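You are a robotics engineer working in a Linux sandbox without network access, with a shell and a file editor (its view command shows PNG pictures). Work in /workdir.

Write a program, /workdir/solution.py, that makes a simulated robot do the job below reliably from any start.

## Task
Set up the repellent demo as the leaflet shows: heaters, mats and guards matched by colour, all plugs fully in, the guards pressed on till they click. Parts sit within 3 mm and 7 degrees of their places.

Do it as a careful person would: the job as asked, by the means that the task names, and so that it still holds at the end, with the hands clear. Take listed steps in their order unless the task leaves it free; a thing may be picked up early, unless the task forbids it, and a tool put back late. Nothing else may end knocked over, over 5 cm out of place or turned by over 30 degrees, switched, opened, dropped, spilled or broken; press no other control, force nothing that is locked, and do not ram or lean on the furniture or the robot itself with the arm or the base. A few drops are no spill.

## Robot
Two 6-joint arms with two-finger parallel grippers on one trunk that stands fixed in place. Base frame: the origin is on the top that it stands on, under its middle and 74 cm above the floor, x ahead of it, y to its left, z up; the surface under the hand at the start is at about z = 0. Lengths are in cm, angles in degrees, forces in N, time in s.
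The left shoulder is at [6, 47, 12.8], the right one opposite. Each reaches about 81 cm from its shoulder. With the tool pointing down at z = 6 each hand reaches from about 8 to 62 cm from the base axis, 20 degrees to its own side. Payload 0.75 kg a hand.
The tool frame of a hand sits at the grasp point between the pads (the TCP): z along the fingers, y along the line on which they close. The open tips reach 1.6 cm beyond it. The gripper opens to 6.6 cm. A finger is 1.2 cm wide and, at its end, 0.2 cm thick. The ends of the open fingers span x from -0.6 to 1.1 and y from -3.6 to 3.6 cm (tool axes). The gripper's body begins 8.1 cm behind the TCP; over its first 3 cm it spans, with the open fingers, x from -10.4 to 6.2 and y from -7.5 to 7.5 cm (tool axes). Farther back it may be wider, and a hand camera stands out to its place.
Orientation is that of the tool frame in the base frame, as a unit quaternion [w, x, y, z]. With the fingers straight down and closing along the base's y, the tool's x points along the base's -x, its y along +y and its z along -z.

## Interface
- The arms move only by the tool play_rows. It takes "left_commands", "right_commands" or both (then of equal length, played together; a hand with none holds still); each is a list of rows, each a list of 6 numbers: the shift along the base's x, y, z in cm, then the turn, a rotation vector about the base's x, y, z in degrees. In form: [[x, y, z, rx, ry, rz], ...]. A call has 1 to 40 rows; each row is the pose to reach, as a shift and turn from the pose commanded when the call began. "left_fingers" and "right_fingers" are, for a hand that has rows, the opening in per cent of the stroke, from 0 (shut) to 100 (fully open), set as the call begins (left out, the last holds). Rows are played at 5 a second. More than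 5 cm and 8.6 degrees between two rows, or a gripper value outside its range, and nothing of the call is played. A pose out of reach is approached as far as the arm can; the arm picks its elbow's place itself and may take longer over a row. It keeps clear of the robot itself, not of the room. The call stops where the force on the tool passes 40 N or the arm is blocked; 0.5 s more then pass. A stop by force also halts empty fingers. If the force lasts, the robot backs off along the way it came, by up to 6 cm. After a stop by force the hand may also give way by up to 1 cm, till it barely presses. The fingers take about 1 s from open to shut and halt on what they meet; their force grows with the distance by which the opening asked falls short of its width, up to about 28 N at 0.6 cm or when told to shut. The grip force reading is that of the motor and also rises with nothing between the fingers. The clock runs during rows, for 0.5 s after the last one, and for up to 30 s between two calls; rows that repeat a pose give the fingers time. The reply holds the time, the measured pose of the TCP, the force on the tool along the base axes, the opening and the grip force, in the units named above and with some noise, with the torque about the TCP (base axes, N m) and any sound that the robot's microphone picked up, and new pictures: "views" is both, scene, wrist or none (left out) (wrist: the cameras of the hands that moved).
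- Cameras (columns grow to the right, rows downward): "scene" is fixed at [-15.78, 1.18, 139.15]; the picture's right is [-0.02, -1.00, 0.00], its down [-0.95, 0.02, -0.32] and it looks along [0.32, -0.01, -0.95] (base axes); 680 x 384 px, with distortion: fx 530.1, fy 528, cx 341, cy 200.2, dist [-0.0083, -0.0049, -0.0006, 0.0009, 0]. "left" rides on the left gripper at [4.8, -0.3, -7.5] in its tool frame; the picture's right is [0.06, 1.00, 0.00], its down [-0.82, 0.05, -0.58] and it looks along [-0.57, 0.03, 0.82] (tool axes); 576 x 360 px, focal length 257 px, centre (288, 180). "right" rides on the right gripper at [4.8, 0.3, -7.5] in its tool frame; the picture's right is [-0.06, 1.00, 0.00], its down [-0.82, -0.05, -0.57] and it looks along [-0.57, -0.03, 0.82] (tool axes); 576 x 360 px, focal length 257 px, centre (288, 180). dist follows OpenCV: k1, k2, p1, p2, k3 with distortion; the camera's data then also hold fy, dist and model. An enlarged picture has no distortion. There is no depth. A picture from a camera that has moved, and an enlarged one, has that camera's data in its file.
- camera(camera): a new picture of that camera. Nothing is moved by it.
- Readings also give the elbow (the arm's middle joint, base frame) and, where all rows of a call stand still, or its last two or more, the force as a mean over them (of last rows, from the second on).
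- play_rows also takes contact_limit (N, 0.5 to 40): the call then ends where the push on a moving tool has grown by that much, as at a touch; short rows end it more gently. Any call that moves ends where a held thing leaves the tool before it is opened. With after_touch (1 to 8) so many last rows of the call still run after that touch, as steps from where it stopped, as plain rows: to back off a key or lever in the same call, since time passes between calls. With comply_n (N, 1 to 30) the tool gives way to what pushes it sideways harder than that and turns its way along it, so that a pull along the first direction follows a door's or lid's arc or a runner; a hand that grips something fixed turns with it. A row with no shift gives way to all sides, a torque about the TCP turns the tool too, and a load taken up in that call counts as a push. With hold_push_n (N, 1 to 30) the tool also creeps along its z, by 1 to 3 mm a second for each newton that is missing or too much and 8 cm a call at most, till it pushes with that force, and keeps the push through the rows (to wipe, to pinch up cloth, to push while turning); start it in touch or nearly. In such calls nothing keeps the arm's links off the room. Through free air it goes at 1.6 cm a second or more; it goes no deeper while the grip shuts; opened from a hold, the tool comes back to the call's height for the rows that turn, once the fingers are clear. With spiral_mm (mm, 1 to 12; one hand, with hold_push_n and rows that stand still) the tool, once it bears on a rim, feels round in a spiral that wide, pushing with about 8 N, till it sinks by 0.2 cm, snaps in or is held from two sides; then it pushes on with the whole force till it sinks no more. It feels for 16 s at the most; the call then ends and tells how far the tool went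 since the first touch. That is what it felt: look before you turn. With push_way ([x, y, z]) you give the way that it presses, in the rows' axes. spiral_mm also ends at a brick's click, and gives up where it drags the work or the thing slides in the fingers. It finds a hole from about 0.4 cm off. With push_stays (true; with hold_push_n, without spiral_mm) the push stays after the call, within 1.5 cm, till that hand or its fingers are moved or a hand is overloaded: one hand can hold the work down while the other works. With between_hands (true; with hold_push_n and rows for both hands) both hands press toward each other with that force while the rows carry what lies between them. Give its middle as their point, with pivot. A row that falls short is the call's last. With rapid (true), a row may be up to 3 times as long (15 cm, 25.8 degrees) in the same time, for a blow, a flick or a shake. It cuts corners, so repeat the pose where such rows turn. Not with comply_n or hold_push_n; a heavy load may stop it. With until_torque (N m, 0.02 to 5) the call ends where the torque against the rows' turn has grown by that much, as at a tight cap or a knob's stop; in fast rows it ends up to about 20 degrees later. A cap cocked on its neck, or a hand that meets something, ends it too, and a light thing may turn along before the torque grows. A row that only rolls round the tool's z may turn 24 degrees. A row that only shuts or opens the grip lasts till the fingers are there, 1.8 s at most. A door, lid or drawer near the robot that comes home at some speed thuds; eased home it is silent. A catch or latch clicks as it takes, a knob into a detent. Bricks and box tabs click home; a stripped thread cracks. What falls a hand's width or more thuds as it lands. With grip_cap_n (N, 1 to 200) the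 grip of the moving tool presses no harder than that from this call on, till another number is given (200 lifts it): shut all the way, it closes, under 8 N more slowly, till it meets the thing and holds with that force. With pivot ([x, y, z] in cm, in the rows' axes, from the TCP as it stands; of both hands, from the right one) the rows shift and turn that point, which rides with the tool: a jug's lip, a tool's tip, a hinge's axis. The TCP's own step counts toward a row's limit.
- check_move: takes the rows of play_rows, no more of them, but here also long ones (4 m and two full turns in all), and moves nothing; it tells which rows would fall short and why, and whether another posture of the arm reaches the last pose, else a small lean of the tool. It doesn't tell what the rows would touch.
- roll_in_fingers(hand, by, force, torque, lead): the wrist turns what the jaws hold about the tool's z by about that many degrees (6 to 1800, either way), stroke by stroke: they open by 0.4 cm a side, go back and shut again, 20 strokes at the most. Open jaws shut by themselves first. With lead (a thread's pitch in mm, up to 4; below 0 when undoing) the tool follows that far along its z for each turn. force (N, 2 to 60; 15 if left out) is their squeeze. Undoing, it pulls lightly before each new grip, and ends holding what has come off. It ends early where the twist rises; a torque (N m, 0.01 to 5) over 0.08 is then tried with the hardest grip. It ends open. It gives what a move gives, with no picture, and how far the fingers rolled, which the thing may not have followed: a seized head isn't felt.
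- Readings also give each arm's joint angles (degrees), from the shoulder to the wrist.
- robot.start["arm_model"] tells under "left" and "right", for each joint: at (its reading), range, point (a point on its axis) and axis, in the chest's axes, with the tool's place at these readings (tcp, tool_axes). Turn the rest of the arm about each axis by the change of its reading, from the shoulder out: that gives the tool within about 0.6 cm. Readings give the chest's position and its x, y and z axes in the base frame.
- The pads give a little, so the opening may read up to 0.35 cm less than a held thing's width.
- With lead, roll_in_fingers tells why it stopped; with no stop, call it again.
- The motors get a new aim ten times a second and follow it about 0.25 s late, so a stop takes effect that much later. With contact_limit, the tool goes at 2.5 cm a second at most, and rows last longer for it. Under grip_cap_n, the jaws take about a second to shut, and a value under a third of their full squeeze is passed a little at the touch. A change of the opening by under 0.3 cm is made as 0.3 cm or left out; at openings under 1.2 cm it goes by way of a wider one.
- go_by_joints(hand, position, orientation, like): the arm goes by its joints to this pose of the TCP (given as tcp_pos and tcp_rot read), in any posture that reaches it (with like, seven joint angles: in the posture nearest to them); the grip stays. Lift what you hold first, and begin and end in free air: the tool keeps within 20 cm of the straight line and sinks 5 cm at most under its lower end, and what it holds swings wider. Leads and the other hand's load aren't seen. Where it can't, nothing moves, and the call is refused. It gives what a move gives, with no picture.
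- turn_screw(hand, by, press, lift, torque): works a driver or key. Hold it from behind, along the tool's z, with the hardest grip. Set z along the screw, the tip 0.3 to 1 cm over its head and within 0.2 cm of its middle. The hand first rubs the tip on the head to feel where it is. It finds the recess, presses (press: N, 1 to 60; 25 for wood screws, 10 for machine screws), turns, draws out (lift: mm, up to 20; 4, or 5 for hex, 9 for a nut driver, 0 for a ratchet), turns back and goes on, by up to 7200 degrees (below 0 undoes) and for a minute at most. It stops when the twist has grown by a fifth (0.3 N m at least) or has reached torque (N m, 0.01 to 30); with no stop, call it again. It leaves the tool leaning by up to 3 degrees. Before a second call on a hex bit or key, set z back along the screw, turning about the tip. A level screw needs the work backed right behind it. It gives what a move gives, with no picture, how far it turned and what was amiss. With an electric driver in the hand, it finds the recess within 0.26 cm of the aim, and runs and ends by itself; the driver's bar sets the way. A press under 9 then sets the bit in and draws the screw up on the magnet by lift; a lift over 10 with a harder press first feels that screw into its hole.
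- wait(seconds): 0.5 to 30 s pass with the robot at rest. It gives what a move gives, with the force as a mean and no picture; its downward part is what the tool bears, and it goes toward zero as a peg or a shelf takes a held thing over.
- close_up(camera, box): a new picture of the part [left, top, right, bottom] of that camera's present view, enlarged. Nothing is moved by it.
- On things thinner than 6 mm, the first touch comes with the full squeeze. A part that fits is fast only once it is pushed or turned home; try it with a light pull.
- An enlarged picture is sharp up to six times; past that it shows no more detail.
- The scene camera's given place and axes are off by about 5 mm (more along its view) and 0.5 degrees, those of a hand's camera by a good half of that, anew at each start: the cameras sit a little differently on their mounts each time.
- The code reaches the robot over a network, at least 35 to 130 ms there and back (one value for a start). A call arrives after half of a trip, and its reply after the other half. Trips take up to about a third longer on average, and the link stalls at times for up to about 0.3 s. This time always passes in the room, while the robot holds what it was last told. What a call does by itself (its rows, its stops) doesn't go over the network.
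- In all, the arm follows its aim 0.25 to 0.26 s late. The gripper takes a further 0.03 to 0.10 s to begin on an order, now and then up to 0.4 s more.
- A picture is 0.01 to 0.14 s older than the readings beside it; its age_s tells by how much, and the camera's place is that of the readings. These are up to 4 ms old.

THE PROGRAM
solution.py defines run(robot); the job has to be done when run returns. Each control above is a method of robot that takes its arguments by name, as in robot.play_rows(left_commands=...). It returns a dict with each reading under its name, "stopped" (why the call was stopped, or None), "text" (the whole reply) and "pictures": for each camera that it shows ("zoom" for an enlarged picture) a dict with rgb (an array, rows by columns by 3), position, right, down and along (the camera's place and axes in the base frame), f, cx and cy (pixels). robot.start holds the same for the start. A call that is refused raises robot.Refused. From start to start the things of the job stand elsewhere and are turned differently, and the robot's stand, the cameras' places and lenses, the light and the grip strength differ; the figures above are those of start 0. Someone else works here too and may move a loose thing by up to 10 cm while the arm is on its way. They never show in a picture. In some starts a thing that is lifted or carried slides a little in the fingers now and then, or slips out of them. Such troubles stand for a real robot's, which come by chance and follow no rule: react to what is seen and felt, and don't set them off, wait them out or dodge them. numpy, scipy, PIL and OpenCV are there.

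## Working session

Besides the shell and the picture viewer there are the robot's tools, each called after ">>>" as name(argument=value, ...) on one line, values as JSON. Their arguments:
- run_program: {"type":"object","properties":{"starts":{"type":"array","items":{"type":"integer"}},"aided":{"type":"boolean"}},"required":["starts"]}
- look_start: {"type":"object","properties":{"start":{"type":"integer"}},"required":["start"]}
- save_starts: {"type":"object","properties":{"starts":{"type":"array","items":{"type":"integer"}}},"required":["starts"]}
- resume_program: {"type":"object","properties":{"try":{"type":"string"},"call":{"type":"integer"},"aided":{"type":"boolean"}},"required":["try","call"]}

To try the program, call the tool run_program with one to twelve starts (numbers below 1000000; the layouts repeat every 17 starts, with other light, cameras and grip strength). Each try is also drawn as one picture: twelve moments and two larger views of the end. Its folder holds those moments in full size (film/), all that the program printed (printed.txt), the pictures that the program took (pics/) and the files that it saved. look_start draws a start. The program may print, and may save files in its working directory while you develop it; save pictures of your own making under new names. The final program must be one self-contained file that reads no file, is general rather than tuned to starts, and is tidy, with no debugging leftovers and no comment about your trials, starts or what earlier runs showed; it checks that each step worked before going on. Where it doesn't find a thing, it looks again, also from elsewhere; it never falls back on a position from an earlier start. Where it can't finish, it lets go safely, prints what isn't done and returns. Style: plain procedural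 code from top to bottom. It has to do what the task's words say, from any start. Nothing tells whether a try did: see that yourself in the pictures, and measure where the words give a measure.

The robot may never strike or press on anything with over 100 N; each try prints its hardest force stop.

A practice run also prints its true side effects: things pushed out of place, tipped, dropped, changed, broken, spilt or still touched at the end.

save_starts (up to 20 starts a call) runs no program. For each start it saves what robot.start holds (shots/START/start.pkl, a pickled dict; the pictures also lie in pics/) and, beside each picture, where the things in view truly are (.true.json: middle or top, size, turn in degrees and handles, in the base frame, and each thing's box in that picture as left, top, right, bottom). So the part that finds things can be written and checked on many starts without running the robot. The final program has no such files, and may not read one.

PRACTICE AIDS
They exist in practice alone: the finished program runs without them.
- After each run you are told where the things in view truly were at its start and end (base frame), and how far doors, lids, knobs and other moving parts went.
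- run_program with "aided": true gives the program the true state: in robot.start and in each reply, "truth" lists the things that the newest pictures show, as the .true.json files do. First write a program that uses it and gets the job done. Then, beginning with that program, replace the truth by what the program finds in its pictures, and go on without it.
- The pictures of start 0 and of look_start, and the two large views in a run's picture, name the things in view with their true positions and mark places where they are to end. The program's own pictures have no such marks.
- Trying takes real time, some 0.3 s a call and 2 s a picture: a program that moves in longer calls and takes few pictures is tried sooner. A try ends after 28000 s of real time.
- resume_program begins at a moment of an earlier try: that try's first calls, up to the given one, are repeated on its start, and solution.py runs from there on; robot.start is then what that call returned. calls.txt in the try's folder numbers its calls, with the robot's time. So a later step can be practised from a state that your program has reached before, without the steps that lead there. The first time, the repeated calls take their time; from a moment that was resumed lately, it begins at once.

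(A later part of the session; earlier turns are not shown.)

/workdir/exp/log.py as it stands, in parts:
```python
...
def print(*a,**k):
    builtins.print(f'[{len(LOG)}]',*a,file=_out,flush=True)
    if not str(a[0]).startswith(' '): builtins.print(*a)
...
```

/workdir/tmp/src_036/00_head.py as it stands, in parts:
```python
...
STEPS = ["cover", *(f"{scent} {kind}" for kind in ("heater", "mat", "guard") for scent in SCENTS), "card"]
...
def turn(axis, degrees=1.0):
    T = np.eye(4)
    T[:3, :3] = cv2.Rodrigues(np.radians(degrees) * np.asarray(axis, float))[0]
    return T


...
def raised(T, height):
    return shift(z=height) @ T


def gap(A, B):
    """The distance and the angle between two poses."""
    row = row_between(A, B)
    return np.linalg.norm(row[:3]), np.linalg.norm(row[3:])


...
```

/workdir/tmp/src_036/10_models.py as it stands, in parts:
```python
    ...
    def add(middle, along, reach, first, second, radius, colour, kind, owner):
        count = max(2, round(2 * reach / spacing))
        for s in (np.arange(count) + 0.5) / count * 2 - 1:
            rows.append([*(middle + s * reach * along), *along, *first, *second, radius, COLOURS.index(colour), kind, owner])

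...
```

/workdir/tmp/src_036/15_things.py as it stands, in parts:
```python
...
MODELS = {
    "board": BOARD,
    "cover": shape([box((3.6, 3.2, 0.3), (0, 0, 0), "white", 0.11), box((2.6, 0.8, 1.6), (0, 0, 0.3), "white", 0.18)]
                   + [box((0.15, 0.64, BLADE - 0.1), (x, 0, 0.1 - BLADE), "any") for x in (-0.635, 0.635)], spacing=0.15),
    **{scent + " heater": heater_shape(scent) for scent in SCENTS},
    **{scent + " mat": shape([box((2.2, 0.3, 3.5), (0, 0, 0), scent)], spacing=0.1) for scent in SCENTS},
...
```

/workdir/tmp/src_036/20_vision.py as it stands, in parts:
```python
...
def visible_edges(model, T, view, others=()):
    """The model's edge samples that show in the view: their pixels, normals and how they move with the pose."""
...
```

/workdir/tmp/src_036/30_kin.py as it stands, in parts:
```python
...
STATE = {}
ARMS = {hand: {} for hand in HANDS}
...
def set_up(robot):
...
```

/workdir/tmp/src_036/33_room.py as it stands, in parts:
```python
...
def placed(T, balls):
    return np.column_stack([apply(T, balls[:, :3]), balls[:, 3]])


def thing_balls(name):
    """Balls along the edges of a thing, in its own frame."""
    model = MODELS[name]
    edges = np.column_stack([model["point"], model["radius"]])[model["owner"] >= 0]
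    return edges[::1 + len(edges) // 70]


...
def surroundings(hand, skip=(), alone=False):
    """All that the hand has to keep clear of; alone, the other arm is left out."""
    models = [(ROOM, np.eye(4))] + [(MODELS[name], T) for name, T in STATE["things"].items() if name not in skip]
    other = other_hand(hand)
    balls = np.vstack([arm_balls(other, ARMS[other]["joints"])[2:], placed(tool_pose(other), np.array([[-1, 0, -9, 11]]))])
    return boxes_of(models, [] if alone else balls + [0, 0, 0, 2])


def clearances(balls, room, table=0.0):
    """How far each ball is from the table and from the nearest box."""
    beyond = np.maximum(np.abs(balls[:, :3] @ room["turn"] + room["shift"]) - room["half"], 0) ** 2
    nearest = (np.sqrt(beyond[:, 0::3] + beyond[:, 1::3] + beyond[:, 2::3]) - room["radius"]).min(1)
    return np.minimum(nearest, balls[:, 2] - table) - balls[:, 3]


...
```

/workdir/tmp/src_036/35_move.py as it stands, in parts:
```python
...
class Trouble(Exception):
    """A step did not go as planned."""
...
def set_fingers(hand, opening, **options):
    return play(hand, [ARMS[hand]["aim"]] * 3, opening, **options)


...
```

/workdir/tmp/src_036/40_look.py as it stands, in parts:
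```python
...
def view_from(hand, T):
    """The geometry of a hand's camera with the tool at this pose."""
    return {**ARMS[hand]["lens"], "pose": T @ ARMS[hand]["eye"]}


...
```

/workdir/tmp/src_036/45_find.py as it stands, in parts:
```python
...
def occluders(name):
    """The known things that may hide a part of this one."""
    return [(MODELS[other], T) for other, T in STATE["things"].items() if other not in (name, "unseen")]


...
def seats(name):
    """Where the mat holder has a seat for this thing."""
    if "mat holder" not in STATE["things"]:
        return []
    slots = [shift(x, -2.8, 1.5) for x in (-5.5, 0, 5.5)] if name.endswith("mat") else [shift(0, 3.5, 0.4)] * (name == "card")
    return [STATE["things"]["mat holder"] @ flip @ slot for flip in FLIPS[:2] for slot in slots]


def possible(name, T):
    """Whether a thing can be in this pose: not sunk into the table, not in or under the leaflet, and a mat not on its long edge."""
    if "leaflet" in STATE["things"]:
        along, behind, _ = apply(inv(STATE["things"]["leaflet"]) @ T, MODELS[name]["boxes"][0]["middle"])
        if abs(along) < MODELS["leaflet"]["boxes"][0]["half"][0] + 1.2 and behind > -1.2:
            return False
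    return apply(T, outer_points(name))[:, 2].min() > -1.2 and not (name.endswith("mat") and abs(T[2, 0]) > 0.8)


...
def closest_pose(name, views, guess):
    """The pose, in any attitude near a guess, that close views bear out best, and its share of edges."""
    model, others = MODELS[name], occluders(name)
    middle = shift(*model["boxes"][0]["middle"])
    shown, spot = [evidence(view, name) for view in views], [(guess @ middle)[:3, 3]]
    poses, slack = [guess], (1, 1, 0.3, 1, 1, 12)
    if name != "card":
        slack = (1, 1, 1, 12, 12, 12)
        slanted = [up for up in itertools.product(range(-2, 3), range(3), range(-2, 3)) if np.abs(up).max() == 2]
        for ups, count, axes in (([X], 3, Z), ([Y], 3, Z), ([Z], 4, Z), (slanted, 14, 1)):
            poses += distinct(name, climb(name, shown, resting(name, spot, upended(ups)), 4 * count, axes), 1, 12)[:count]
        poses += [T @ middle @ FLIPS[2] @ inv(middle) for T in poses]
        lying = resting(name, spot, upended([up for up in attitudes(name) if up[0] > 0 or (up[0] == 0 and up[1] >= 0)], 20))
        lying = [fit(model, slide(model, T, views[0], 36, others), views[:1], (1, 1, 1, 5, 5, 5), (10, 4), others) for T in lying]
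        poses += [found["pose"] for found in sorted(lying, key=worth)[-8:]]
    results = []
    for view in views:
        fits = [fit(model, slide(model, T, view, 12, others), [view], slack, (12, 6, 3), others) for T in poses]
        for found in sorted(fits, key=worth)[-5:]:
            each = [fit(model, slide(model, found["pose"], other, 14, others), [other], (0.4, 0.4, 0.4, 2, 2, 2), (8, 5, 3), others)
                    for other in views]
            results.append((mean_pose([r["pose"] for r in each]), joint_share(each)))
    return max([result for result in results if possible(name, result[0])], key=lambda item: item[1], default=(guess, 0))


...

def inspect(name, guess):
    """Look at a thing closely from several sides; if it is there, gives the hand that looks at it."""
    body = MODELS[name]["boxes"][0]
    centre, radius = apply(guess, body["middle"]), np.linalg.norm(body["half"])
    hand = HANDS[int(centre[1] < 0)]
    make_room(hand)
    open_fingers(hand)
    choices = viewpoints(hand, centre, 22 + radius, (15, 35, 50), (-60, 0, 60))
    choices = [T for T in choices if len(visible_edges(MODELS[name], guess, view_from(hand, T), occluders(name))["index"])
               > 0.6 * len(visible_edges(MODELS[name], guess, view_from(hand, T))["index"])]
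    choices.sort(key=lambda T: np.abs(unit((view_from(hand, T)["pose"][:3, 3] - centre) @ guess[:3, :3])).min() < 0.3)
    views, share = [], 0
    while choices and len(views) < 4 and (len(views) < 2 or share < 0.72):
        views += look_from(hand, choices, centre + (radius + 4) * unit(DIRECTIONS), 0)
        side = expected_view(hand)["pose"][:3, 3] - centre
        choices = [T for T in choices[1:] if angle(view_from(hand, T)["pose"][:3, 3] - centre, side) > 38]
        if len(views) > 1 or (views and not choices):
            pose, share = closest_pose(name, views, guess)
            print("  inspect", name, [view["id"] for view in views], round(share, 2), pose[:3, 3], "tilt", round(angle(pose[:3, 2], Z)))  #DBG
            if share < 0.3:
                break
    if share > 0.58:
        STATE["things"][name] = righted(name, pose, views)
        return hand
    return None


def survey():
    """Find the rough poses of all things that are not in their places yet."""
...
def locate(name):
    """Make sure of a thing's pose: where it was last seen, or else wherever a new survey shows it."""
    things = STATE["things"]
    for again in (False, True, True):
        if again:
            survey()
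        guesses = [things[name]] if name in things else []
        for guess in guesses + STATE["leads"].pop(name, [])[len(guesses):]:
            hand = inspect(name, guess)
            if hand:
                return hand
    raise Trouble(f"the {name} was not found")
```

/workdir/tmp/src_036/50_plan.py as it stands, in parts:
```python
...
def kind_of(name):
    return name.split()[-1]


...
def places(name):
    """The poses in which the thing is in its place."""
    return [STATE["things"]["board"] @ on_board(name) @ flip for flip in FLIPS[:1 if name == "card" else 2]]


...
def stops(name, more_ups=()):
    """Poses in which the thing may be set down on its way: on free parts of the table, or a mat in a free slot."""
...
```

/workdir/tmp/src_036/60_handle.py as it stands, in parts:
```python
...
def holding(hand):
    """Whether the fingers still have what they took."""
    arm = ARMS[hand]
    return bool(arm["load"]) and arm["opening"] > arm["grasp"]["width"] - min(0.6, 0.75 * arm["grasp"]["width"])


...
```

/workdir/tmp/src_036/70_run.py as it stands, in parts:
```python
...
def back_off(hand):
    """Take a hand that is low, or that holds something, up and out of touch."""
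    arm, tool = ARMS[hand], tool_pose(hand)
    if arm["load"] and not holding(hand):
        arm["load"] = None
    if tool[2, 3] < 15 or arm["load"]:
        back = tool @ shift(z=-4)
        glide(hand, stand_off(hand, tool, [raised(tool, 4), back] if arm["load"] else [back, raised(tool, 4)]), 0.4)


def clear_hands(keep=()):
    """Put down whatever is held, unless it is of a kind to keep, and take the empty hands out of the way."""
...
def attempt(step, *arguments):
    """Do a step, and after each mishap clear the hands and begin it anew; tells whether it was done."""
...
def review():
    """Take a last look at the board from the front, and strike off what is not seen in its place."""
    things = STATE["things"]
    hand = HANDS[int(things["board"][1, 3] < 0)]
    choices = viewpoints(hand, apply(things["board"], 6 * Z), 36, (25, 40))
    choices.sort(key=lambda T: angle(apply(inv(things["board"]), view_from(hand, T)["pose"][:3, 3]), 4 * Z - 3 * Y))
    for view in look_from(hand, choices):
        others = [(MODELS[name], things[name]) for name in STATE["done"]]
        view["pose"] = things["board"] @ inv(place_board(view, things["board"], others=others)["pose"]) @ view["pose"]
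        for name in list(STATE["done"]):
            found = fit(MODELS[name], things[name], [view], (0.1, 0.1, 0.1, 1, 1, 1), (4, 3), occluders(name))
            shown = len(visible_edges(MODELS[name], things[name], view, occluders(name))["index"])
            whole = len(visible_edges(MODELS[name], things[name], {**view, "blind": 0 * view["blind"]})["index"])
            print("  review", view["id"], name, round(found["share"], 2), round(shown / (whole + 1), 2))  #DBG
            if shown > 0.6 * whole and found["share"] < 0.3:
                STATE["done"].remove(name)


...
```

View /workdir/tmp/a.png

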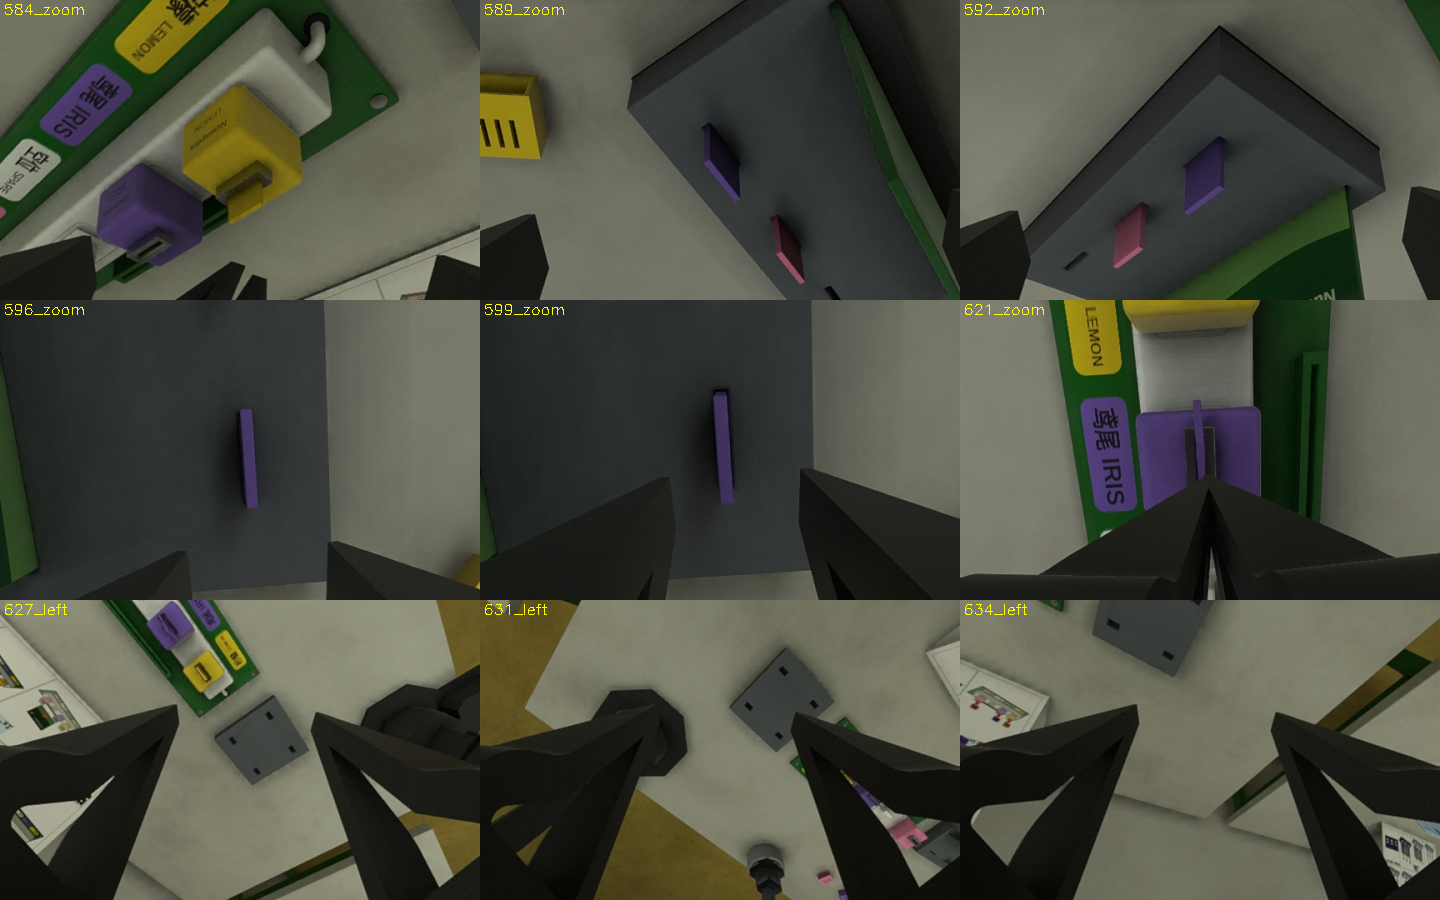

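```bash
cd /workdir && python3 - <<'EOF'
def ed(p,*pairs):
    s=open(p).read()
    for a,b in pairs:
        assert s.count(a)==1,(p,a,s.count(a))
        s=s.replace(a,b)
    open(p,'w').write(s)
ed('src/45_find.py',
('''    choices = [T for T in choices if len(visible_edges(MODELS[name], guess, view_from(hand, T), occluders(name))["index"])
               > 0.6 * len(visible_edges(MODELS[name], guess, view_from(hand, T))["index"])]
''','''    shown = [unhidden(name, guess, view_from(hand, T)) for T in choices]
    choices = [T for T, share in zip(choices, shown) if share > 0.6 * max(shown)]
'''),
('''def inspect(name, guess):''','''def unhidden(name, T, view):
    """The share of a thing's edges that neither the known things nor the fingers hide."""
    whole = visible_edges(MODELS[name], T, {**view, "blind": 0 * view["blind"]})
    return len(visible_edges(MODELS[name], T, view, occluders(name))["index"]) / (len(whole["index"]) + 1)


def inspect(name, guess):'''),
('''        poses += [found["pose"] for found in sorted(lying, key=worth)[-8:]]
''','''        poses += [found["pose"] for found in sorted(lying, key=worth)[-8:]]
    poses += [raised(seat, height) @ turn(Y, lean) for seat in sockets(name) if gap(seat, guess)[0] < 4
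              for height in (0, 0.5, 1, 1.5, 2) for lean in (-14, 0, 14)]
'''),
('''def possible(name, T):''','''def sockets(name):
    """Where the board has a seat for this thing: its own place, and for a mat any free slot."""
    return (places(name) + (stops(name) if name.endswith("mat") else []))[::2]


def fallen(name, T):
    """The pose let down till the thing meets the table or another thing."""
    room, balls = surroundings("left", [name], alone=True), thing_balls(name)
    while clearances(placed(T, balls), room).min() > 0.1:
        T = raised(T, -0.1)
    return T


def possible(name, T):'''),
('''    """Make sure of a thing's pose: where it was last seen, or else wherever a new survey shows it."""
    things = STATE["things"]
    for again in (False, True, True):
        if again:
            survey()
        guesses = [things[name]] if name in things else []
        for guess in guesses + STATE["leads"].pop(name, [])[len(guesses):]:
''','''    """Make sure of a thing's pose: where it was last seen, wherever a new survey shows it, or else in the board's seats."""
    things = STATE["things"]
    for surveys in range(3):
        if surveys:
            survey()
        guesses = [things[name]] if name in things else []
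        for guess in guesses + STATE["leads"].pop(name, [])[len(guesses):] + sockets(name) * (surveys == 2):
'''))
ed('src/70_run.py',
('''    if arm["load"] and not holding(hand):
        arm["load"] = None
''','''    if arm["load"] and not holding(hand):
        STATE["things"][arm["load"]] = fallen(arm["load"], tool @ arm["grip"])
        arm["load"] = None
'''),
('''            shown = len(visible_edges(MODELS[name], things[name], view, occluders(name))["index"])
            whole = len(visible_edges(MODELS[name], things[name], {**view, "blind": 0 * view["blind"]})["index"])
            print("  review", view["id"], name, round(found["share"], 2), round(shown / (whole + 1), 2))  #DBG
            if shown > 0.6 * whole and found["share"] < 0.3:
''','''            print("  review", view["id"], name, round(found["share"], 2), round(unhidden(name, things[name], view), 2))  #DBG
            if unhidden(name, things[name], view) > 0.6 and found["share"] < 0.3:
'''))
EOF
cat > exp/r5.py <<'EOF'

def resumed(robot):
    STATE.setdefault("heard","")
    clear_hands()
    for n in ("iris mat","rose mat","iris guard","card"):
        keep=STATE["things"][n]
        print("empty seat", n, inspect(n, places(n)[0]))
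        STATE["things"][n]=keep
    print(attempt(place, "iris mat"))
    attempt(clear_hands)
EOF
grep -n "" runs/037_start86/calls.txt | sed -n 640,648p; ./py mkresume.py runs/037_start86 645 exp/r5.py
```

```text
640:640 1050.5 s play_rows
641:641 1051.5 s play_rows
642:642 1053.3 s play_rows
643:643 1055.2 s play_rows
644:644 1062.8 s play_rows
645:645 1064.6 s play_rows
646:646 1071.5 s play_rows
647:647 1076.7 s play_rows
648:648 1077.8 s wait
2007 solution.py
['cover', 'lemon heater', 'iris heater', 'rose heater', 'lemon mat']
```

>>> resume_program(try="037_start86", call=645)

```text
start 86: the program ran to its end; ended at 1290 s after 127 calls; force stops 0; side effects: none; picture: runs/038_start86/film.png
truly, at the start (base frame, cm): lemon repellent mat middle [31.3, -26.0, 3.3], turned -128.0 degrees; iris repellent mat middle [38.1, -17.4, 3.3], turned -128.0 degrees; rose repellent mat middle [34.7, -21.7, 3.3], turned -128.0 degrees; scent card middle [39.7, -25.6, 6.7], turned -128.0 degrees; lemon heater middle [20.0, 25.7, 2.2], turned 68.0 degrees; lemon guard middle [10.6, -10.8, 0.9], turned 145.0 degrees; iris heater middle [47.0, 43.8, 2.2], turned 68.0 degrees; iris guard middle [11.5, -27.9, 0.9], turned 102.0 degrees; rose heater middle [25.3, 50.4, 2.2], turned 82.0 degrees; rose guard middle [16.7, -5.3, 0.9], turned -170.0 degrees; socket cover middle [26.8, 12.3, 2.6], turned 97.0 degrees; plug holder middle [32.0, 40.0, 1.2], turned -90.0 degrees; mat holder middle [36.9, -23.5, 1.3], turned -128.0 degrees
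truly, at the end (base frame, cm): lemon repellent mat middle [32.0, 21.7, 8.2], turned -90.0 degrees; iris repellent mat middle [32.0, 13.9, 8.2], turned 90.0 degrees; rose repellent mat middle [34.7, -21.7, 3.3], turned -128.0 degrees; scent card middle [39.7, -25.6, 6.7], turned -128.0 degrees; lemon heater middle [32.0, 21.7, 5.5], turned 90.0 degrees; lemon guard middle [10.6, -10.8, 0.9], turned 145.0 degrees; iris heater middle [32.0, 13.9, 5.5], turned 90.0 degrees; iris guard middle [11.5, -27.9, 0.9], turned 102.0 degrees; rose heater middle [32.0, -1.7, 5.5], turned -90.0 degrees; rose guard middle [16.7, -5.3, 0.9], turned -170.0 degrees; socket cover middle [32.0, 6.1, 4.4], turned 90.0 degrees; plug holder middle [32.0, 40.0, 1.2], turned -90.0 degrees
empty seat iris mat None
empty seat rose mat None
empty seat iris guard None
empty seat card None
True
```

```bash
cd /workdir && grep -v "lower\|push" runs/038_start86/trace.txt | cut -c1-170 | head -50; grep -n "plan\|held" runs/037_start85/trace.txt | cut -c1-130 | awk '/plan/{print; getline; print}'
```

```text
[9]   inspect iris mat [0, 1] 0.27 [31.9  13.89  8.32] tilt 29
[9] empty seat iris mat None
[16]   inspect rose mat [2, 3] 0.21 [32.16 -2.14  6.62] tilt 10
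[16] empty seat rose mat None
[23]   inspect iris guard [4, 5] 0.3 [31.95 15.25  7.13] tilt 3
[26]   inspect iris guard [4, 5, 6] 0.27 [31.97 14.92  7.  ] tilt 3
[26] empty seat iris guard None
[32]   inspect card [7, 8] 0.16 [37.83 11.49  2.83] tilt 1
[32] empty seat card None
[39]   inspect iris mat [9, 10] 0.79 [32.17 -1.55  6.08] tilt 2
[39]  plan iris mat left width 0.3 tilt 10 final True 2.1 call 39
[44]    confirm 11 0.89 [-0.01  0.11 -0.   -0.    0.01  0.48]
[47]    confirm 12 0.95 [-0.    0.07 -0.08 -0.    0.01 -0.97]
[58]    at grasp [-0.1   0.1   0.06  0.12 -0.11 -0.18] [ 3.2 -8.2  1.5]
[59]    closed 0.16 [-0.03  0.04  0.04 -0.04 -0.27 -0.17] [-2.7  4.3 -0.4]
[62]    lifted 0.16 [-1.   0.  -3.2]
[66]     host 13 0.9 450 [-0.11  0.12 -0.02 -0.08 -0.13  0.07]
[66]     post 0.044 [-24.21 -13.98  21.06]
[69]     host 14 0.87 622 [ 0.    0.11  0.15  0.07 -0.04 -0.01]
[69]     post 0.035 [ 14.71 -20.25  10.11]
[73]     host 15 0.62 328 [ 0.04 -0.12 -0.23 -0.29 -0.78 -0.31]
[73]     held 0.79 222 slid [ 0.14  0.14 -0.48 -0.05  0.29 -0.23] off [-0.16 -0.04  4.07  0.11 -0.28  0.19]
[81]   blocked iris mat [-0.06 -0.06 -1.92 -0.2   0.05 -0.09]
[113]     host 16 0.85 308 [-0.13  0.09 -0.03 -0.06 -0.03  0.09]
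[115]     host 17 0.6 298 [ 0.04 -0.08 -0.27 -0.28 -0.75 -0.37]
[115]     held 0.77 53 slid [ 0.06  0.11  0.05 -0.02  0.11 -0.03] off [ 0.08 -0.06  0.06 -1.07 -0.86 -0.07]
[121]     host 18 0.88 418 [-0.12  0.08 -0.03 -0.06 -0.1   0.12]
[123]     host 19 0.59 296 [ 0.04 -0.13 -0.23 -0.28 -0.74 -0.35]
[123]   seated iris mat 0.9 [ 0.03 -0.07  0.01  0.39 -0.06  0.88] False
[123] True
17:[86]  plan cover right width 0.8 tilt 15 final True 2.3 call 86
28:[112]     held 0.64 196 slid [-0.03  0.01  0.08 -0.02  0.66  0.04] off [-0.05 -0.58  2.16 -0.11  0.18  0.17]
53:[156]  plan lemon heater left width 5.2 tilt 50 final True 7.6 call 156
64:[189]     held 0.71 307 slid [-0.12 -0.16  0.01 -0.05 -0.82 -0.09] off [-0.33  0.24  2.39  0.83 -0.19  0.01]
91:[236]  plan iris heater left width 5.2 tilt 95 final False 9.0 call 236
105:[273]  plan iris heater left width 5.2 tilt 35 final True 4.8 call 273
140:[344]  plan rose heater left width 5.2 tilt 105 final False 10.1 call 344
158:[383]  plan rose heater right width 5.2 tilt 35 final True 5.1 call 383
193:[452]  plan lemon mat right width 0.3 tilt 35 final True 4.7 call 452
204:[477]     held 0.67 150 slid [ 0.03  0.01 -0.24 -0.25  1.09 -0.02] off [-0.06 -0.21  2.72  0.25  0.14 -0.7 ]
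237:[533]  plan iris mat right width 0.3 tilt 15 final True 3.8 call 533
248:[563]     held 0.79 182 slid [ 0.01 -0.01  0.   -0.03  0.64  0.22] off [-0.07 -0.19  4.45  1.75 -0.77  0.04]
279:[617]  plan rose mat right width 0.3 tilt 0 final True 3.1 call 617
290:[650]     held 0.76 222 slid [-0.15 -0.02  0.35 -0.11  0.26  0.42] off [-0.    0.1   2.58 -0.37  0.19 -1.13]
324:[703]  plan lemon guard right width 3.6 tilt 40 final False 11.7 call 703
345:[753]  plan lemon guard left width 3.6 tilt 0 final True 1.5 call 753
381:[836]  plan iris guard right width 3.6 tilt 90 final False 12.2 call 836
396:[872]  plan iris guard right width 3.6 tilt 40 final True 6.6 call 872
431:[943]  plan rose guard right width 3.6 tilt 40 final True 9.0 call 943
442:[971]     held 0.9 257 slid [-0.03 -0.07  0.01  0.04 -0.21 -0.23] off [-0.05 -0.3   3.45 -0.79  0.11  0.29]
492:[1050]  plan card right width 0.3 tilt 15 final True 1.3 call 1050
503:[1075]     held 0.76 230 slid [-0.17 -0.02 -0.03  0.34  0.35 -0.02] off [ 0.06 -0.46  2.49  0.21  1.16 -0.26]
```

```bash
cd /workdir && cat > exp/drop.py <<'EOF'

_watch=watch; DROPPED=set()
def watch(hand, seat):
    name=ARMS[hand]["load"]
    if name not in DROPPED:
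        DROPPED.add(name)
        set_fingers(hand, min(ARMS[hand]["opening"]+1.0,6.6)); 
        w=ARMS[hand]["grasp"]["width"]; ARMS[hand]["grasp"]={**ARMS[hand]["grasp"],"width":9}
        print(" DROP",name)
        raise Trouble("test drop of "+name)
    return _watch(hand, seat)
def main(robot):
    set_up(robot)
    attempt(calibrate); attempt(survey)
    for name in STEPS:
        need={"mat":"heater","guard":"mat"}.get(kind_of(name))
        if need and name.split()[0]+" "+need not in STATE["done"]: continue
        if not attempt(place, name): print("FAILED",name); attempt(clear_hands)
    attempt(clear_hands); attempt(review)
    print([n for n in STEPS if n not in STATE["done"]])
EOF
./build exp/drop.py
```

```text
2010 solution.py
```

>>> run_program(starts=[85,86,87,90])

```text
start 85: the program ran to its end; ended at 6772 s after 2989 calls; force stops 0; side effects: none; picture: runs/039_start85/film.png
truly, at the start (base frame, cm): lemon repellent mat middle [35.2, -37.6, 3.3], turned -80.0 degrees; iris repellent mat middle [33.3, -26.8, 3.3], turned -80.0 degrees; rose repellent mat middle [34.2, -32.2, 3.3], turned -80.0 degrees; scent card middle [40.5, -31.1, 6.7], turned -80.0 degrees; lemon heater middle [19.9, 18.0, 2.2], turned -177.0 degrees; lemon guard middle [24.7, -22.5, 0.9], turned -27.0 degrees; iris heater middle [48.1, 21.8, 2.2], turned -177.0 degrees; iris guard middle [6.6, -28.7, 0.9], turned 64.0 degrees; rose heater middle [21.5, 35.7, 2.2], turned 20.0 degrees; rose guard middle [7.5, -18.0, 0.9], turned -10.0 degrees; socket cover middle [46.9, -3.3, 1.8], turned -2.0 degrees; mat holder middle [37.0, -31.7, 1.3], turned -80.0 degrees; plug holder middle [32.0, 30.0, 1.2], turned -90.0 degrees; leaflet middle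 [64.9, -3.6, 13.3], turned -92.0 degrees
truly, at the end (base frame, cm): lemon repellent mat middle [34.5, 11.6, 7.8], turned -92.0 degrees; iris repellent mat middle [29.6, 3.9, 7.8], turned 90.0 degrees; rose repellent mat middle [32.0, -11.7, 8.2], turned -90.0 degrees; scent card middle [38.4, 0.0, 7.1], turned -90.0 degrees; lemon heater middle [32.0, 11.7, 5.5], turned 90.0 degrees; lemon guard middle [24.7, -22.5, 0.9], turned -27.0 degrees; iris heater middle [32.0, 3.9, 5.5], turned -90.0 degrees; iris guard middle [6.6, -28.7, 0.9], turned 64.0 degrees; rose heater middle [32.0, -11.7, 5.5], turned 90.0 degrees; rose guard middle [32.0, -11.7, 9.1], turned 90.0 degrees; socket cover middle [32.2, -2.4, 6.0], turned -99.0 degrees; leaflet middle [64.9, -3.6, 13.3], turned -92.0 degrees; mat holder middle [36.9, -31.8, 1.3], turned -80.0 degrees; plug holder middle [32.0, 30.0, 1.2], turned -90.0 degrees
Trouble: test drop of cover.
Trouble: the cover was not found.
Trouble: the cover was not found.
Trouble: the cover was not found.
Trouble: the cover was not found.
Trouble: the cover was not found.
Trouble: the cover was not found.
FAILED cover
Trouble: test drop of lemon heater.
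Trouble: the iris heater is not where it was.
Trouble: test drop of iris heater.
Trouble: the iris heater is not seen in its seat.
Trouble: test drop of rose heater.
Trouble: test drop of lemon mat.
Trouble: there is no way to take the lemon mat.
Trouble: there is no way to take the lemon mat.
Trouble: there is no way to take the lemon mat.
Trouble: there is no way to take the lemon mat.
Trouble: there is no way to take the lemon mat.
Trouble: the lemon mat was not found.
FAILED lemon mat
Trouble: test drop of iris mat.
Trouble: the iris mat was not found.
Trouble: the iris mat was not found.
Trouble: there is no way to take the iris mat.
Trouble: there is no way to take the iris mat.
Trouble: there is no way to take the iris mat.
Trouble: the iris mat was not found.
FAILED iris mat
Trouble: test drop of rose mat.
Trouble: test drop of rose guard.
no click rose guard
Trouble: test drop of card.
Trouble: the right arm has no free way.
Trouble: the right arm has no free way.
Trouble: the right arm has no free way.
Trouble: the right arm has no free way.
Trouble: the right arm has no free way.
Trouble: the right arm has no free way.
FAILED card
Trouble: the right arm has no free way.
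Trouble: the right arm has no free way.
Trouble: the right arm has no free way.
Trouble: the right arm has no free way.
Trouble: the right arm has no free way.
Trouble: the right arm has no free way.
Trouble: the right arm has no free way.
Trouble: the right arm has no free way.
Trouble: the right arm has no free way.
Trouble: the right arm has no free way.
Trouble: the right arm has no free way.
Trouble: the right arm has no free way.
Trouble: the right arm has no free way.
Trouble: the right arm has no free way.
['cover', 'lemon mat', 'iris mat', 'lemon guard', 'iris guard', 'card']

start 86: the program ran to its end; ended at 3293 s after 1671 calls; force stops 0; side effects: none; picture: runs/039_start86/film.png
truly, at the start (base frame, cm): lemon repellent mat middle [31.3, -26.0, 3.3], turned -128.0 degrees; iris repellent mat middle [38.1, -17.4, 3.3], turned -128.0 degrees; rose repellent mat middle [34.7, -21.7, 3.3], turned -128.0 degrees; scent card middle [39.7, -25.6, 6.7], turned -128.0 degrees; lemon heater middle [20.0, 25.7, 2.2], turned 68.0 degrees; lemon guard middle [10.6, -10.8, 0.9], turned 145.0 degrees; iris heater middle [47.0, 43.8, 2.2], turned 68.0 degrees; iris guard middle [11.5, -27.9, 0.9], turned 102.0 degrees; rose heater middle [25.3, 50.4, 2.2], turned 82.0 degrees; rose guard middle [16.7, -5.3, 0.9], turned -170.0 degrees; socket cover middle [26.8, 12.3, 2.6], turned 97.0 degrees; plug holder middle [32.0, 40.0, 1.2], turned -90.0 degrees; mat holder middle [36.9, -23.5, 1.3], turned -128.0 degrees
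truly, at the end (base frame, cm): rose repellent mat middle [29.6, -1.9, 7.8], turned 94.0 degrees; scent card middle [38.1, 10.0, 7.1], turned -90.0 degrees; lemon heater middle [32.0, 21.7, 5.5], turned 90.0 degrees; lemon guard middle [32.0, 21.7, 9.1], turned -90.0 degrees; iris heater middle [32.0, 13.9, 5.5], turned 90.0 degrees; iris guard middle [32.0, 13.9, 9.1], turned 90.0 degrees; rose heater middle [32.0, -1.7, 5.5], turned -90.0 degrees; rose guard middle [16.7, -5.3, 0.9], turned -170.0 degrees; socket cover middle [32.0, 6.1, 4.4], turned 90.0 degrees; plug holder middle [32.0, 40.0, 1.2], turned -90.0 degrees; mat holder middle [36.9, -23.6, 1.3], turned -128.0 degrees
Trouble: test drop of cover.
Trouble: test drop of lemon heater.
no click lemon heater
Trouble: test drop of iris heater.
no click iris heater
Trouble: test drop of rose heater.
no click rose heater
Trouble: test drop of lemon mat.
Trouble: test drop of iris mat.
Trouble: there is no way to take the iris mat.
Trouble: test drop of rose mat.
Trouble: the rose mat was not found.
Trouble: the rose mat is not where it was.
Trouble: the rose mat was not found.
Trouble: there is no way to take the rose mat.
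Trouble: the rose mat was not found.
Trouble: the rose mat was not found.
FAILED rose mat
Trouble: test drop of lemon guard.
no click lemon guard
Trouble: test drop of iris guard.
no click iris guard
Trouble: test drop of card.
['rose mat', 'rose guard']

start 87: the program ran to its end; ended at 3546 s after 1652 calls; force stops 0; side effects: none; picture: runs/039_start87/film.png
truly, at the start (base frame, cm): lemon repellent mat middle [35.7, -50.2, 3.3], turned -113.0 degrees; iris repellent mat middle [40.0, -40.1, 3.3], turned -113.0 degrees; rose repellent mat middle [37.9, -45.2, 3.3], turned -113.0 degrees; scent card middle [43.7, -47.6, 6.7], turned -113.0 degrees; lemon heater middle [11.8, 2.7, 2.2], turned 71.0 degrees; lemon guard middle [26.4, -38.0, 1.5], turned -87.0 degrees; iris heater middle [53.2, 21.5, 2.2], turned -131.0 degrees; iris guard middle [26.7, -59.0, 0.9], turned -44.0 degrees; rose heater middle [37.8, 27.8, 2.2], turned 142.0 degrees; rose guard middle [9.6, -31.0, 0.9], turned -9.0 degrees; socket cover middle [26.2, -9.9, 2.6], turned -28.0 degrees; plug holder middle [32.0, 15.0, 1.2], turned -90.0 degrees; leaflet middle [56.1, -10.1, 13.3], turned -87.0 degrees; mat holder middle [40.5, -46.2, 1.3], turned -113.0 degrees
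truly, at the end (base frame, cm): lemon repellent mat middle [32.0, -2.9, 9.2], turned 90.0 degrees; iris repellent mat middle [32.0, -10.7, 9.2], turned 89.0 degrees; scent card middle [38.0, -15.0, 7.1], turned -90.0 degrees; lemon heater middle [32.0, -3.3, 5.5], turned 90.0 degrees; lemon guard middle [26.4, -38.0, 1.5], turned -87.0 degrees; iris heater middle [32.0, -11.1, 5.5], turned 90.0 degrees; iris guard middle [26.7, -59.0, 0.9], turned -44.0 degrees; rose heater middle [32.0, -26.7, 5.5], turned -90.0 degrees; rose guard middle [32.0, -26.7, 9.1], turned 90.0 degrees; socket cover middle [32.0, -18.9, 4.4], turned 90.0 degrees; leaflet middle [56.1, -10.1, 13.3], turned -87.0 degrees; mat holder middle [40.0, -46.2, 1.3], turned -113.0 degrees; plug holder middle [32.0, 15.0, 1.2], turned -90.0 degrees
Trouble: test drop of cover.
Trouble: test drop of lemon heater.
Trouble: the iris heater is not where it was.
Trouble: test drop of iris heater.
Trouble: test drop of rose heater.
no click rose heater
Trouble: the rose heater is not fully in.
no click rose heater
Trouble: test drop of lemon mat.
Trouble: the lemon mat was not found.
Trouble: the lemon mat was not found.
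Trouble: the right arm was stopped: out of reach.
Trouble: the right arm was stopped: out of reach.
Trouble: the right arm was stopped: out of reach.
Trouble: the right arm was stopped: out of reach.
FAILED lemon mat
Trouble: test drop of iris mat.
Trouble: the iris mat was not found.
Trouble: the iris mat was not found.
Trouble: there is no way to take the iris mat.
Trouble: there is no way to take the iris mat.
Trouble: there is no way to take the iris mat.
Trouble: there is no way to take the iris mat.
FAILED iris mat
Trouble: test drop of rose mat.
Trouble: test drop of rose guard.
Trouble: test drop of card.
Trouble: the right arm has no free way.
Trouble: the right arm has no free way.
Trouble: the right arm has no free way.
Trouble: the right arm has no free way.
Trouble: the right arm has no free way.
Trouble: the right arm has no free way.
FAILED card
Trouble: the right arm has no free way.
Trouble: the right arm has no free way.
Trouble: the right arm has no free way.
Trouble: the right arm has no free way.
Trouble: the right arm has no free way.
Trouble: the right arm has no free way.
Trouble: the right arm has no free way.
Trouble: the right arm has no free way.
Trouble: the right arm has no free way.
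Trouble: the right arm has no free way.
Trouble: the right arm has no free way.
Trouble: the right arm has no free way.
Trouble: the right arm has no free way.
Trouble: the right arm has no free way.
['lemon mat', 'iris mat', 'lemon guard', 'iris guard', 'card']

start 90: the program ran to its end; ended at 4386 s after 1952 calls; force stops 0; side effects: none; picture: runs/039_start90/film.png
truly, at the start (base frame, cm): lemon repellent mat middle [40.3, -40.3, 3.3], turned -85.0 degrees; iris repellent mat middle [39.3, -29.4, 3.3], turned -85.0 degrees; rose repellent mat middle [39.8, -34.9, 3.3], turned -85.0 degrees; scent card middle [46.1, -34.3, 6.7], turned -85.0 degrees; lemon heater middle [16.0, 23.2, 2.2], turned -91.0 degrees; lemon guard middle [10.2, -21.4, 0.9], turned -47.0 degrees; iris heater middle [44.8, 18.3, 2.2], turned -149.0 degrees; iris guard middle [19.6, -31.4, 0.9], turned -180.0 degrees; rose heater middle [27.5, 34.5, 3.7], turned -90.0 degrees; rose guard middle [19.4, -6.6, 0.9], turned -32.0 degrees; plug holder middle [32.0, 30.0, 1.2], turned -90.0 degrees; leaflet middle [65.2, 3.4, 13.3], turned -104.0 degrees; mat holder middle [42.6, -34.6, 1.3], turned -85.0 degrees
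truly, at the end (base frame, cm): lemon repellent mat middle [34.4, 11.6, 7.8], turned -91.0 degrees; iris repellent mat middle [32.0, 3.9, 8.2], turned 90.0 degrees; rose repellent mat middle [32.0, -11.3, 9.2], turned 90.0 degrees; scent card middle [38.4, 0.0, 7.1], turned -90.0 degrees; lemon heater middle [32.0, 11.7, 5.5], turned 90.0 degrees; lemon guard middle [10.2, -21.4, 0.9], turned -47.0 degrees; iris heater middle [32.0, 3.9, 5.5], turned 90.0 degrees; iris guard middle [32.0, 3.9, 9.1], turned 90.0 degrees; rose heater middle [32.0, -11.7, 5.5], turned 90.0 degrees; rose guard middle [19.4, -6.6, 0.9], turned -32.0 degrees; socket cover middle [32.0, -3.9, 4.4], turned -90.0 degrees; plug holder middle [32.0, 30.0, 1.2], turned -90.0 degrees
Trouble: test drop of cover.
Trouble: test drop of lemon heater.
Trouble: test drop of iris heater.
Trouble: test drop of rose heater.
Trouble: test drop of lemon mat.
Trouble: the lemon mat was not found.
Trouble: the lemon mat is not where it was.
Trouble: the lemon mat was not found.
Trouble: the lemon mat is not where it was.
Trouble: there is no way to take the lemon mat.
Trouble: the lemon mat is not where it was.
FAILED lemon mat
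Trouble: test drop of iris mat.
Trouble: test drop of rose mat.
Trouble: the rose mat was not found.
Trouble: the rose mat was not found.
Trouble: there is no way to take the rose mat.
Trouble: there is no way to take the rose mat.
Trouble: the rose mat was not found.
Trouble: the rose mat was not found.
FAILED rose mat
Trouble: test drop of iris guard.
no click iris guard
Trouble: test drop of card.
['lemon mat', 'rose mat', 'lemon guard', 'rose guard']
```

```bash
cd /workdir; ./build final; cp -r src tmp/src_039
for s in 85 86 87 90; do echo == $s; awk '/DROP/{n=7; print; next} n>0 && /inspect|Trouble|plan|confirm/ && !/test drop/{print; n--}' runs/039_start$s/trace.txt | cut -c1-130 | awk '/DROP/{p=($0~/mat|cover/)} p' | head -34; done
```

```text
1940 solution.py
== 85
[106]  DROP cover
[115]   inspect cover [48, 49] 0.38 [30.55 -4.67  5.44] tilt 4
[118]   inspect cover [48, 49, 50] 0.4 [30.47 -4.72  5.46] tilt 4
[121]   inspect cover [48, 49, 50, 51] 0.42 [30.84 -3.44  4.7 ] tilt 4
[205]   inspect cover [84, 85] 0.33 [30.72 -4.37  5.29] tilt 13
[208]   inspect cover [84, 85, 86] 0.36 [30.79 -3.7   4.58] tilt 170
[211]   inspect cover [84, 85, 86, 87] 0.38 [30.58 -3.3   5.36] tilt 4
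[211] Trouble: the cover was not found.
[1658]  DROP lemon mat
[1668]   inspect lemon mat [398, 399] 0.47 [34.12  9.43  4.85] tilt 141
[1671]   inspect lemon mat [398, 399, 400] 0.45 [34.64 10.43  1.75] tilt 39
[1674]   inspect lemon mat [398, 399, 400, 401] 0.52 [34.81 13.97  1.1 ] tilt 90
[1719]   inspect lemon mat [418, 419] 0.42 [35.84  8.19  0.91] tilt 41
[1722]   inspect lemon mat [418, 419, 420] 0.52 [36.84  8.07  1.28] tilt 27
[1725]   inspect lemon mat [418, 419, 420, 421] 0.63 [33.49 12.58  3.56] tilt 93
[1725] Trouble: there is no way to take the lemon mat.
[2279]  DROP iris mat
[2288]   inspect iris mat [621, 622] 0.28 [31.27  3.5   8.49] tilt 27
[2334]   inspect iris mat [639, 640] 0.62 [29.09  1.47  6.15] tilt 157
[2337]   inspect iris mat [639, 640, 641] 0.4 [26.09  4.06 -0.36] tilt 5
[2384]   inspect iris mat [658, 659] 0.44 [28.83  5.65  5.45] tilt 150
[2390]   inspect iris mat [660, 661] 0.42 [29.16  2.94  5.36] tilt 149
[2393]   inspect iris mat [660, 661, 662] 0.49 [28.91  3.05  3.79] tilt 55
[2396]   inspect iris mat [660, 661, 662, 663] 0.26 [31.48  3.69  9.86] tilt 177
[2790]  DROP rose mat
[2799]   inspect rose mat [805, 806] 0.8 [ 31.27 -11.67   7.43] tilt 13
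[2799]  plan rose mat right width 0.3 tilt 0 final True 1.6 call 2799
[2803]    confirm 807 0.8 [ 0.14  0.09  0.    0.04  0.22 -0.6 ]
[2806]    confirm 808 0.63 [-0.05 -0.13  0.06  0.01  0.08  0.24]
[2869]   inspect rose guard [816, 817] 0.95 [  6.97 -16.23   0.92] tilt 90
[2869]  plan rose guard right width 3.6 tilt 90 final False 11.5 call 2869
[2873]    confirm 818 1.0 [-0.02 -0.07  0.04  0.14 -0.13  0.01]
== 86
[111]  DROP cover
[120]   inspect cover [50, 51] 0.62 [32.14  6.09  6.04] tilt 4
[123]   inspect cover [50, 51, 52] 0.71 [32.06  6.04  5.78] tilt 0
[126]   inspect cover [50, 51, 52, 53] 0.77 [32.1   5.98  5.6 ] tilt 1
[126]  plan cover left width 0.8 tilt 0 final True 1.5 call 126
[130]    confirm 54 0.92 [ 0.07  0.19  0.11  0.    0.05 -0.15]
[133]    confirm 55 0.87 [-0.03 -0.01  0.11 -0.01  0.09  0.24]
[200]   inspect lemon heater [61, 62] 0.85 [20.66 27.21  2.04] tilt 90
[456]  DROP lemon mat
[465]   inspect lemon mat [93, 94] 0.8 [31.97 13.72  7.26] tilt 8
[465]  plan lemon mat left width 0.3 tilt 0 final True 1.3 call 465
[469]    confirm 95 0.88 [ 0.01  0.08 -0.07 -0.26  1.01 -0.01]
[472]    confirm 96 0.95 [ 0.01 -0.05  0.03 -0.11  0.78  0.26]
[535]   inspect iris mat [104, 105] 0.89 [ 38.1  -17.5    4.44] tilt 179
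[535]  plan iris mat right width 0.3 tilt 0 final False 8.2 call 535
[539]    confirm 106 0.9 [ 0.12 -0.12  0.11 -0.01 -0.01  0.8 ]
[564]  DROP iris mat
[573]   inspect iris mat [108, 109] 0.1 [32.86 -1.21  7.1 ] tilt 13
[618]   inspect iris mat [126, 127] 0.65 [26.53 -3.35  0.47] tilt 89
[621]   inspect iris mat [126, 127, 128] 0.79 [26.56 -3.39  0.6 ] tilt 90
[621] Trouble: there is no way to take the iris mat.
[629]   inspect iris mat [129, 130] 0.63 [26.53 -3.34  0.6 ] tilt 89
[632]   inspect iris mat [129, 130, 131] 0.74 [23.93 -5.66  0.64] tilt 90
[632]  plan iris mat right width 2.2 tilt 60 final False 19.0 call 632
[810]  DROP rose mat
[819]   inspect rose mat [155, 156] 0.26 [32.11 -2.29  6.06] tilt 12
[904]   inspect rose mat [189, 190] 0.26 [31.89 -2.19  6.01] tilt 13
[904] Trouble: the rose mat was not found.
[950]   inspect rose mat [207, 208] 0.31 [29.06  0.53  6.09] tilt 122
[995]   inspect rose mat [225, 226] 0.74 [29.04  2.05  4.47] tilt 176
[995]  plan rose mat left width 0.3 tilt 10 final True 11.4 call 995
[1000]    confirm 227 0.0 [0. 0. 0. 0. 0. 0.]
== 87
[116]  DROP cover
[125]   inspect cover [50, 51] 0.62 [ 32.25 -19.42   6.04] tilt 6
[128]   inspect cover [50, 51, 52] 0.68 [ 32.28 -19.4    5.89] tilt 5
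[131]   inspect cover [50, 51, 52, 53] 0.72 [ 32.12 -19.32   5.64] tilt 1
[131]  plan cover right width 0.8 tilt 0 final True 1.4 call 131
[135]    confirm 54 0.86 [ 0.07  0.08  0.19  0.01  0.03 -0.13]
[138]    confirm 55 0.88 [ 0.01 -0.03 -0.06  0.01  0.04  0.13]
[202]   inspect lemon heater [61, 62] 0.8 [12.59  3.75  1.96] tilt 90
[758]  DROP lemon mat
[767]   inspect lemon mat [153, 154] 0.39 [31.62 -3.45  6.89] tilt 25
[770]   inspect lemon mat [153, 154, 155] 0.38 [31.88 -4.27  7.62] tilt 16
[817]   inspect lemon mat [172, 173] 0.46 [28.26 53.94  6.01] tilt 134
[820]   inspect lemon mat [172, 173, 174] 0.37 [29.13 54.45  4.77] tilt 180
[823]   inspect lemon mat [172, 173, 174, 175] 0.34 [33.05 56.5  -0.62] tilt 91
[829]   inspect lemon mat [176, 177] 0.38 [66.92 55.93 -0.01] tilt 2
[832]   inspect lemon mat [176, 177, 178] 0.25 [67.87 56.56 -0.23] tilt 1
[1134]  DROP iris mat
[1143]   inspect iris mat [282, 283] 0.38 [ 32.64 -11.64   7.14] tilt 24
[1146]   inspect iris mat [282, 283, 284] 0.36 [ 32.44 -11.83   7.17] tilt 24
[1149]   inspect iris mat [282, 283, 284, 285] 0.38 [ 32.33 -10.44   6.41] tilt 18
[1235]   inspect lemon mat [318, 319] 0.38 [67.84 56.59  3.38] tilt 176
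[1238]   inspect lemon mat [318, 319, 320] 0.29 [66.3  56.22 -0.1 ] tilt 89
[1245]   inspect iris mat [321, 322] 0.35 [ 32.63 -11.44   7.25] tilt 24
[1248]   inspect iris mat [321, 322, 323] 0.37 [ 32.44 -11.99   7.63] tilt 30
[1471]  DROP rose mat
[1480]   inspect rose mat [397, 398] 0.72 [ 32.29 -26.97   6.14] tilt 2
[1483]   inspect rose mat [397, 398, 399] 0.71 [ 32.35 -27.02   6.16] tilt 2
[1486]   inspect rose mat [397, 398, 399, 400] 0.77 [ 32.3  -26.91   6.03] tilt 2
[1494]   inspect rose guard [402, 403] 0.94 [ 10.01 -29.8    0.79] tilt 89
[1494]  plan rose guard right width 3.6 tilt 110 final False 12.4 call 1494
[1498]    confirm 404 0.99 [ 0.03  0.03  0.06  0.09 -0.02  0.09]
[1501]    confirm 405 0.96 [-0.01  0.   -0.02 -0.04 -0.13  0.04]
== 90
[145]  DROP cover
[155]   inspect cover [64, 65] 0.59 [31.77 -4.37  6.15] tilt 7
[158]   inspect cover [64, 65, 66] 0.66 [31.72 -4.25  6.07] tilt 5
[161]   inspect cover [64, 65, 66, 67] 0.68 [31.52 -4.04  5.89] tilt 0
[161]  plan cover right width 0.8 tilt 5 final True 1.6 call 161
[166]    confirm 68 0.91 [ 0.14  0.01 -0.15 -0.    0.01  0.18]
[169]    confirm 69 0.93 [-0.03  0.03  0.01 -0.01  0.04  0.08]
[238]   inspect lemon heater [74, 75] 0.79 [16.15 21.99  1.97] tilt 90
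[644]  DROP lemon mat
[654]   inspect lemon mat [121, 122] 0.3 [32.01 10.68  6.53] tilt 25
[700]   inspect lemon mat [139, 140] 0.34 [36.63 10.7   3.4 ] tilt 60
[703]   inspect lemon mat [139, 140, 141] 0.72 [38.88 10.28  1.81] tilt 53
[706]   inspect lemon mat [139, 140, 141, 142] 0.34 [35.9  11.16  7.81] tilt 164
[751]   inspect lemon mat [159, 160] 0.37 [ 22.63 -70.5    2.18] tilt 100
[754]   inspect lemon mat [159, 160, 161] 0.32 [ 18.97 -71.27   4.95] tilt 133
[757]   inspect lemon mat [159, 160, 161, 162] 0.32 [ 18.42 -70.43   1.87] tilt 69
[1256]  DROP iris mat
[1265]   inspect iris mat [332, 333] 0.77 [31.73  3.4   6.14] tilt 1
[1274]   inspect rose mat [335, 336] 0.89 [ 39.42 -35.17   1.02] tilt 2
[1274]  plan rose mat right width 0.3 tilt 0 final True 3.0 call 1274
[1278]    confirm 337 0.84 [-0.29 -0.08 -0.06  0.    0.01 -0.71]
[1281]    confirm 338 0.96 [ 0.01 -0.11 -0.24 -0.    0.    0.28]
[1295]  DROP rose mat
[1304]   inspect rose mat [339, 340] 0.39 [ 31.11 -11.92   6.89] tilt 26
[1307]   inspect rose mat [339, 340, 341] 0.41 [ 31.48 -13.05   7.07] tilt 28
[1310]   inspect rose mat [339, 340, 341, 342] 0.44 [ 31.52 -11.16   6.31] tilt 19
[1355]   inspect lemon mat [359, 360] 0 [38.05 12.84 -0.33] tilt 1
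[1400]   inspect rose mat [377, 378] 0.39 [ 32.21 -11.8    7.14] tilt 23
[1403]   inspect rose mat [377, 378, 379] 0.37 [ 31.9  -12.91   7.71] tilt 30
[1406]   inspect rose mat [377, 378, 379, 380] 0.44 [ 31.74 -11.57   6.05] tilt 18
```

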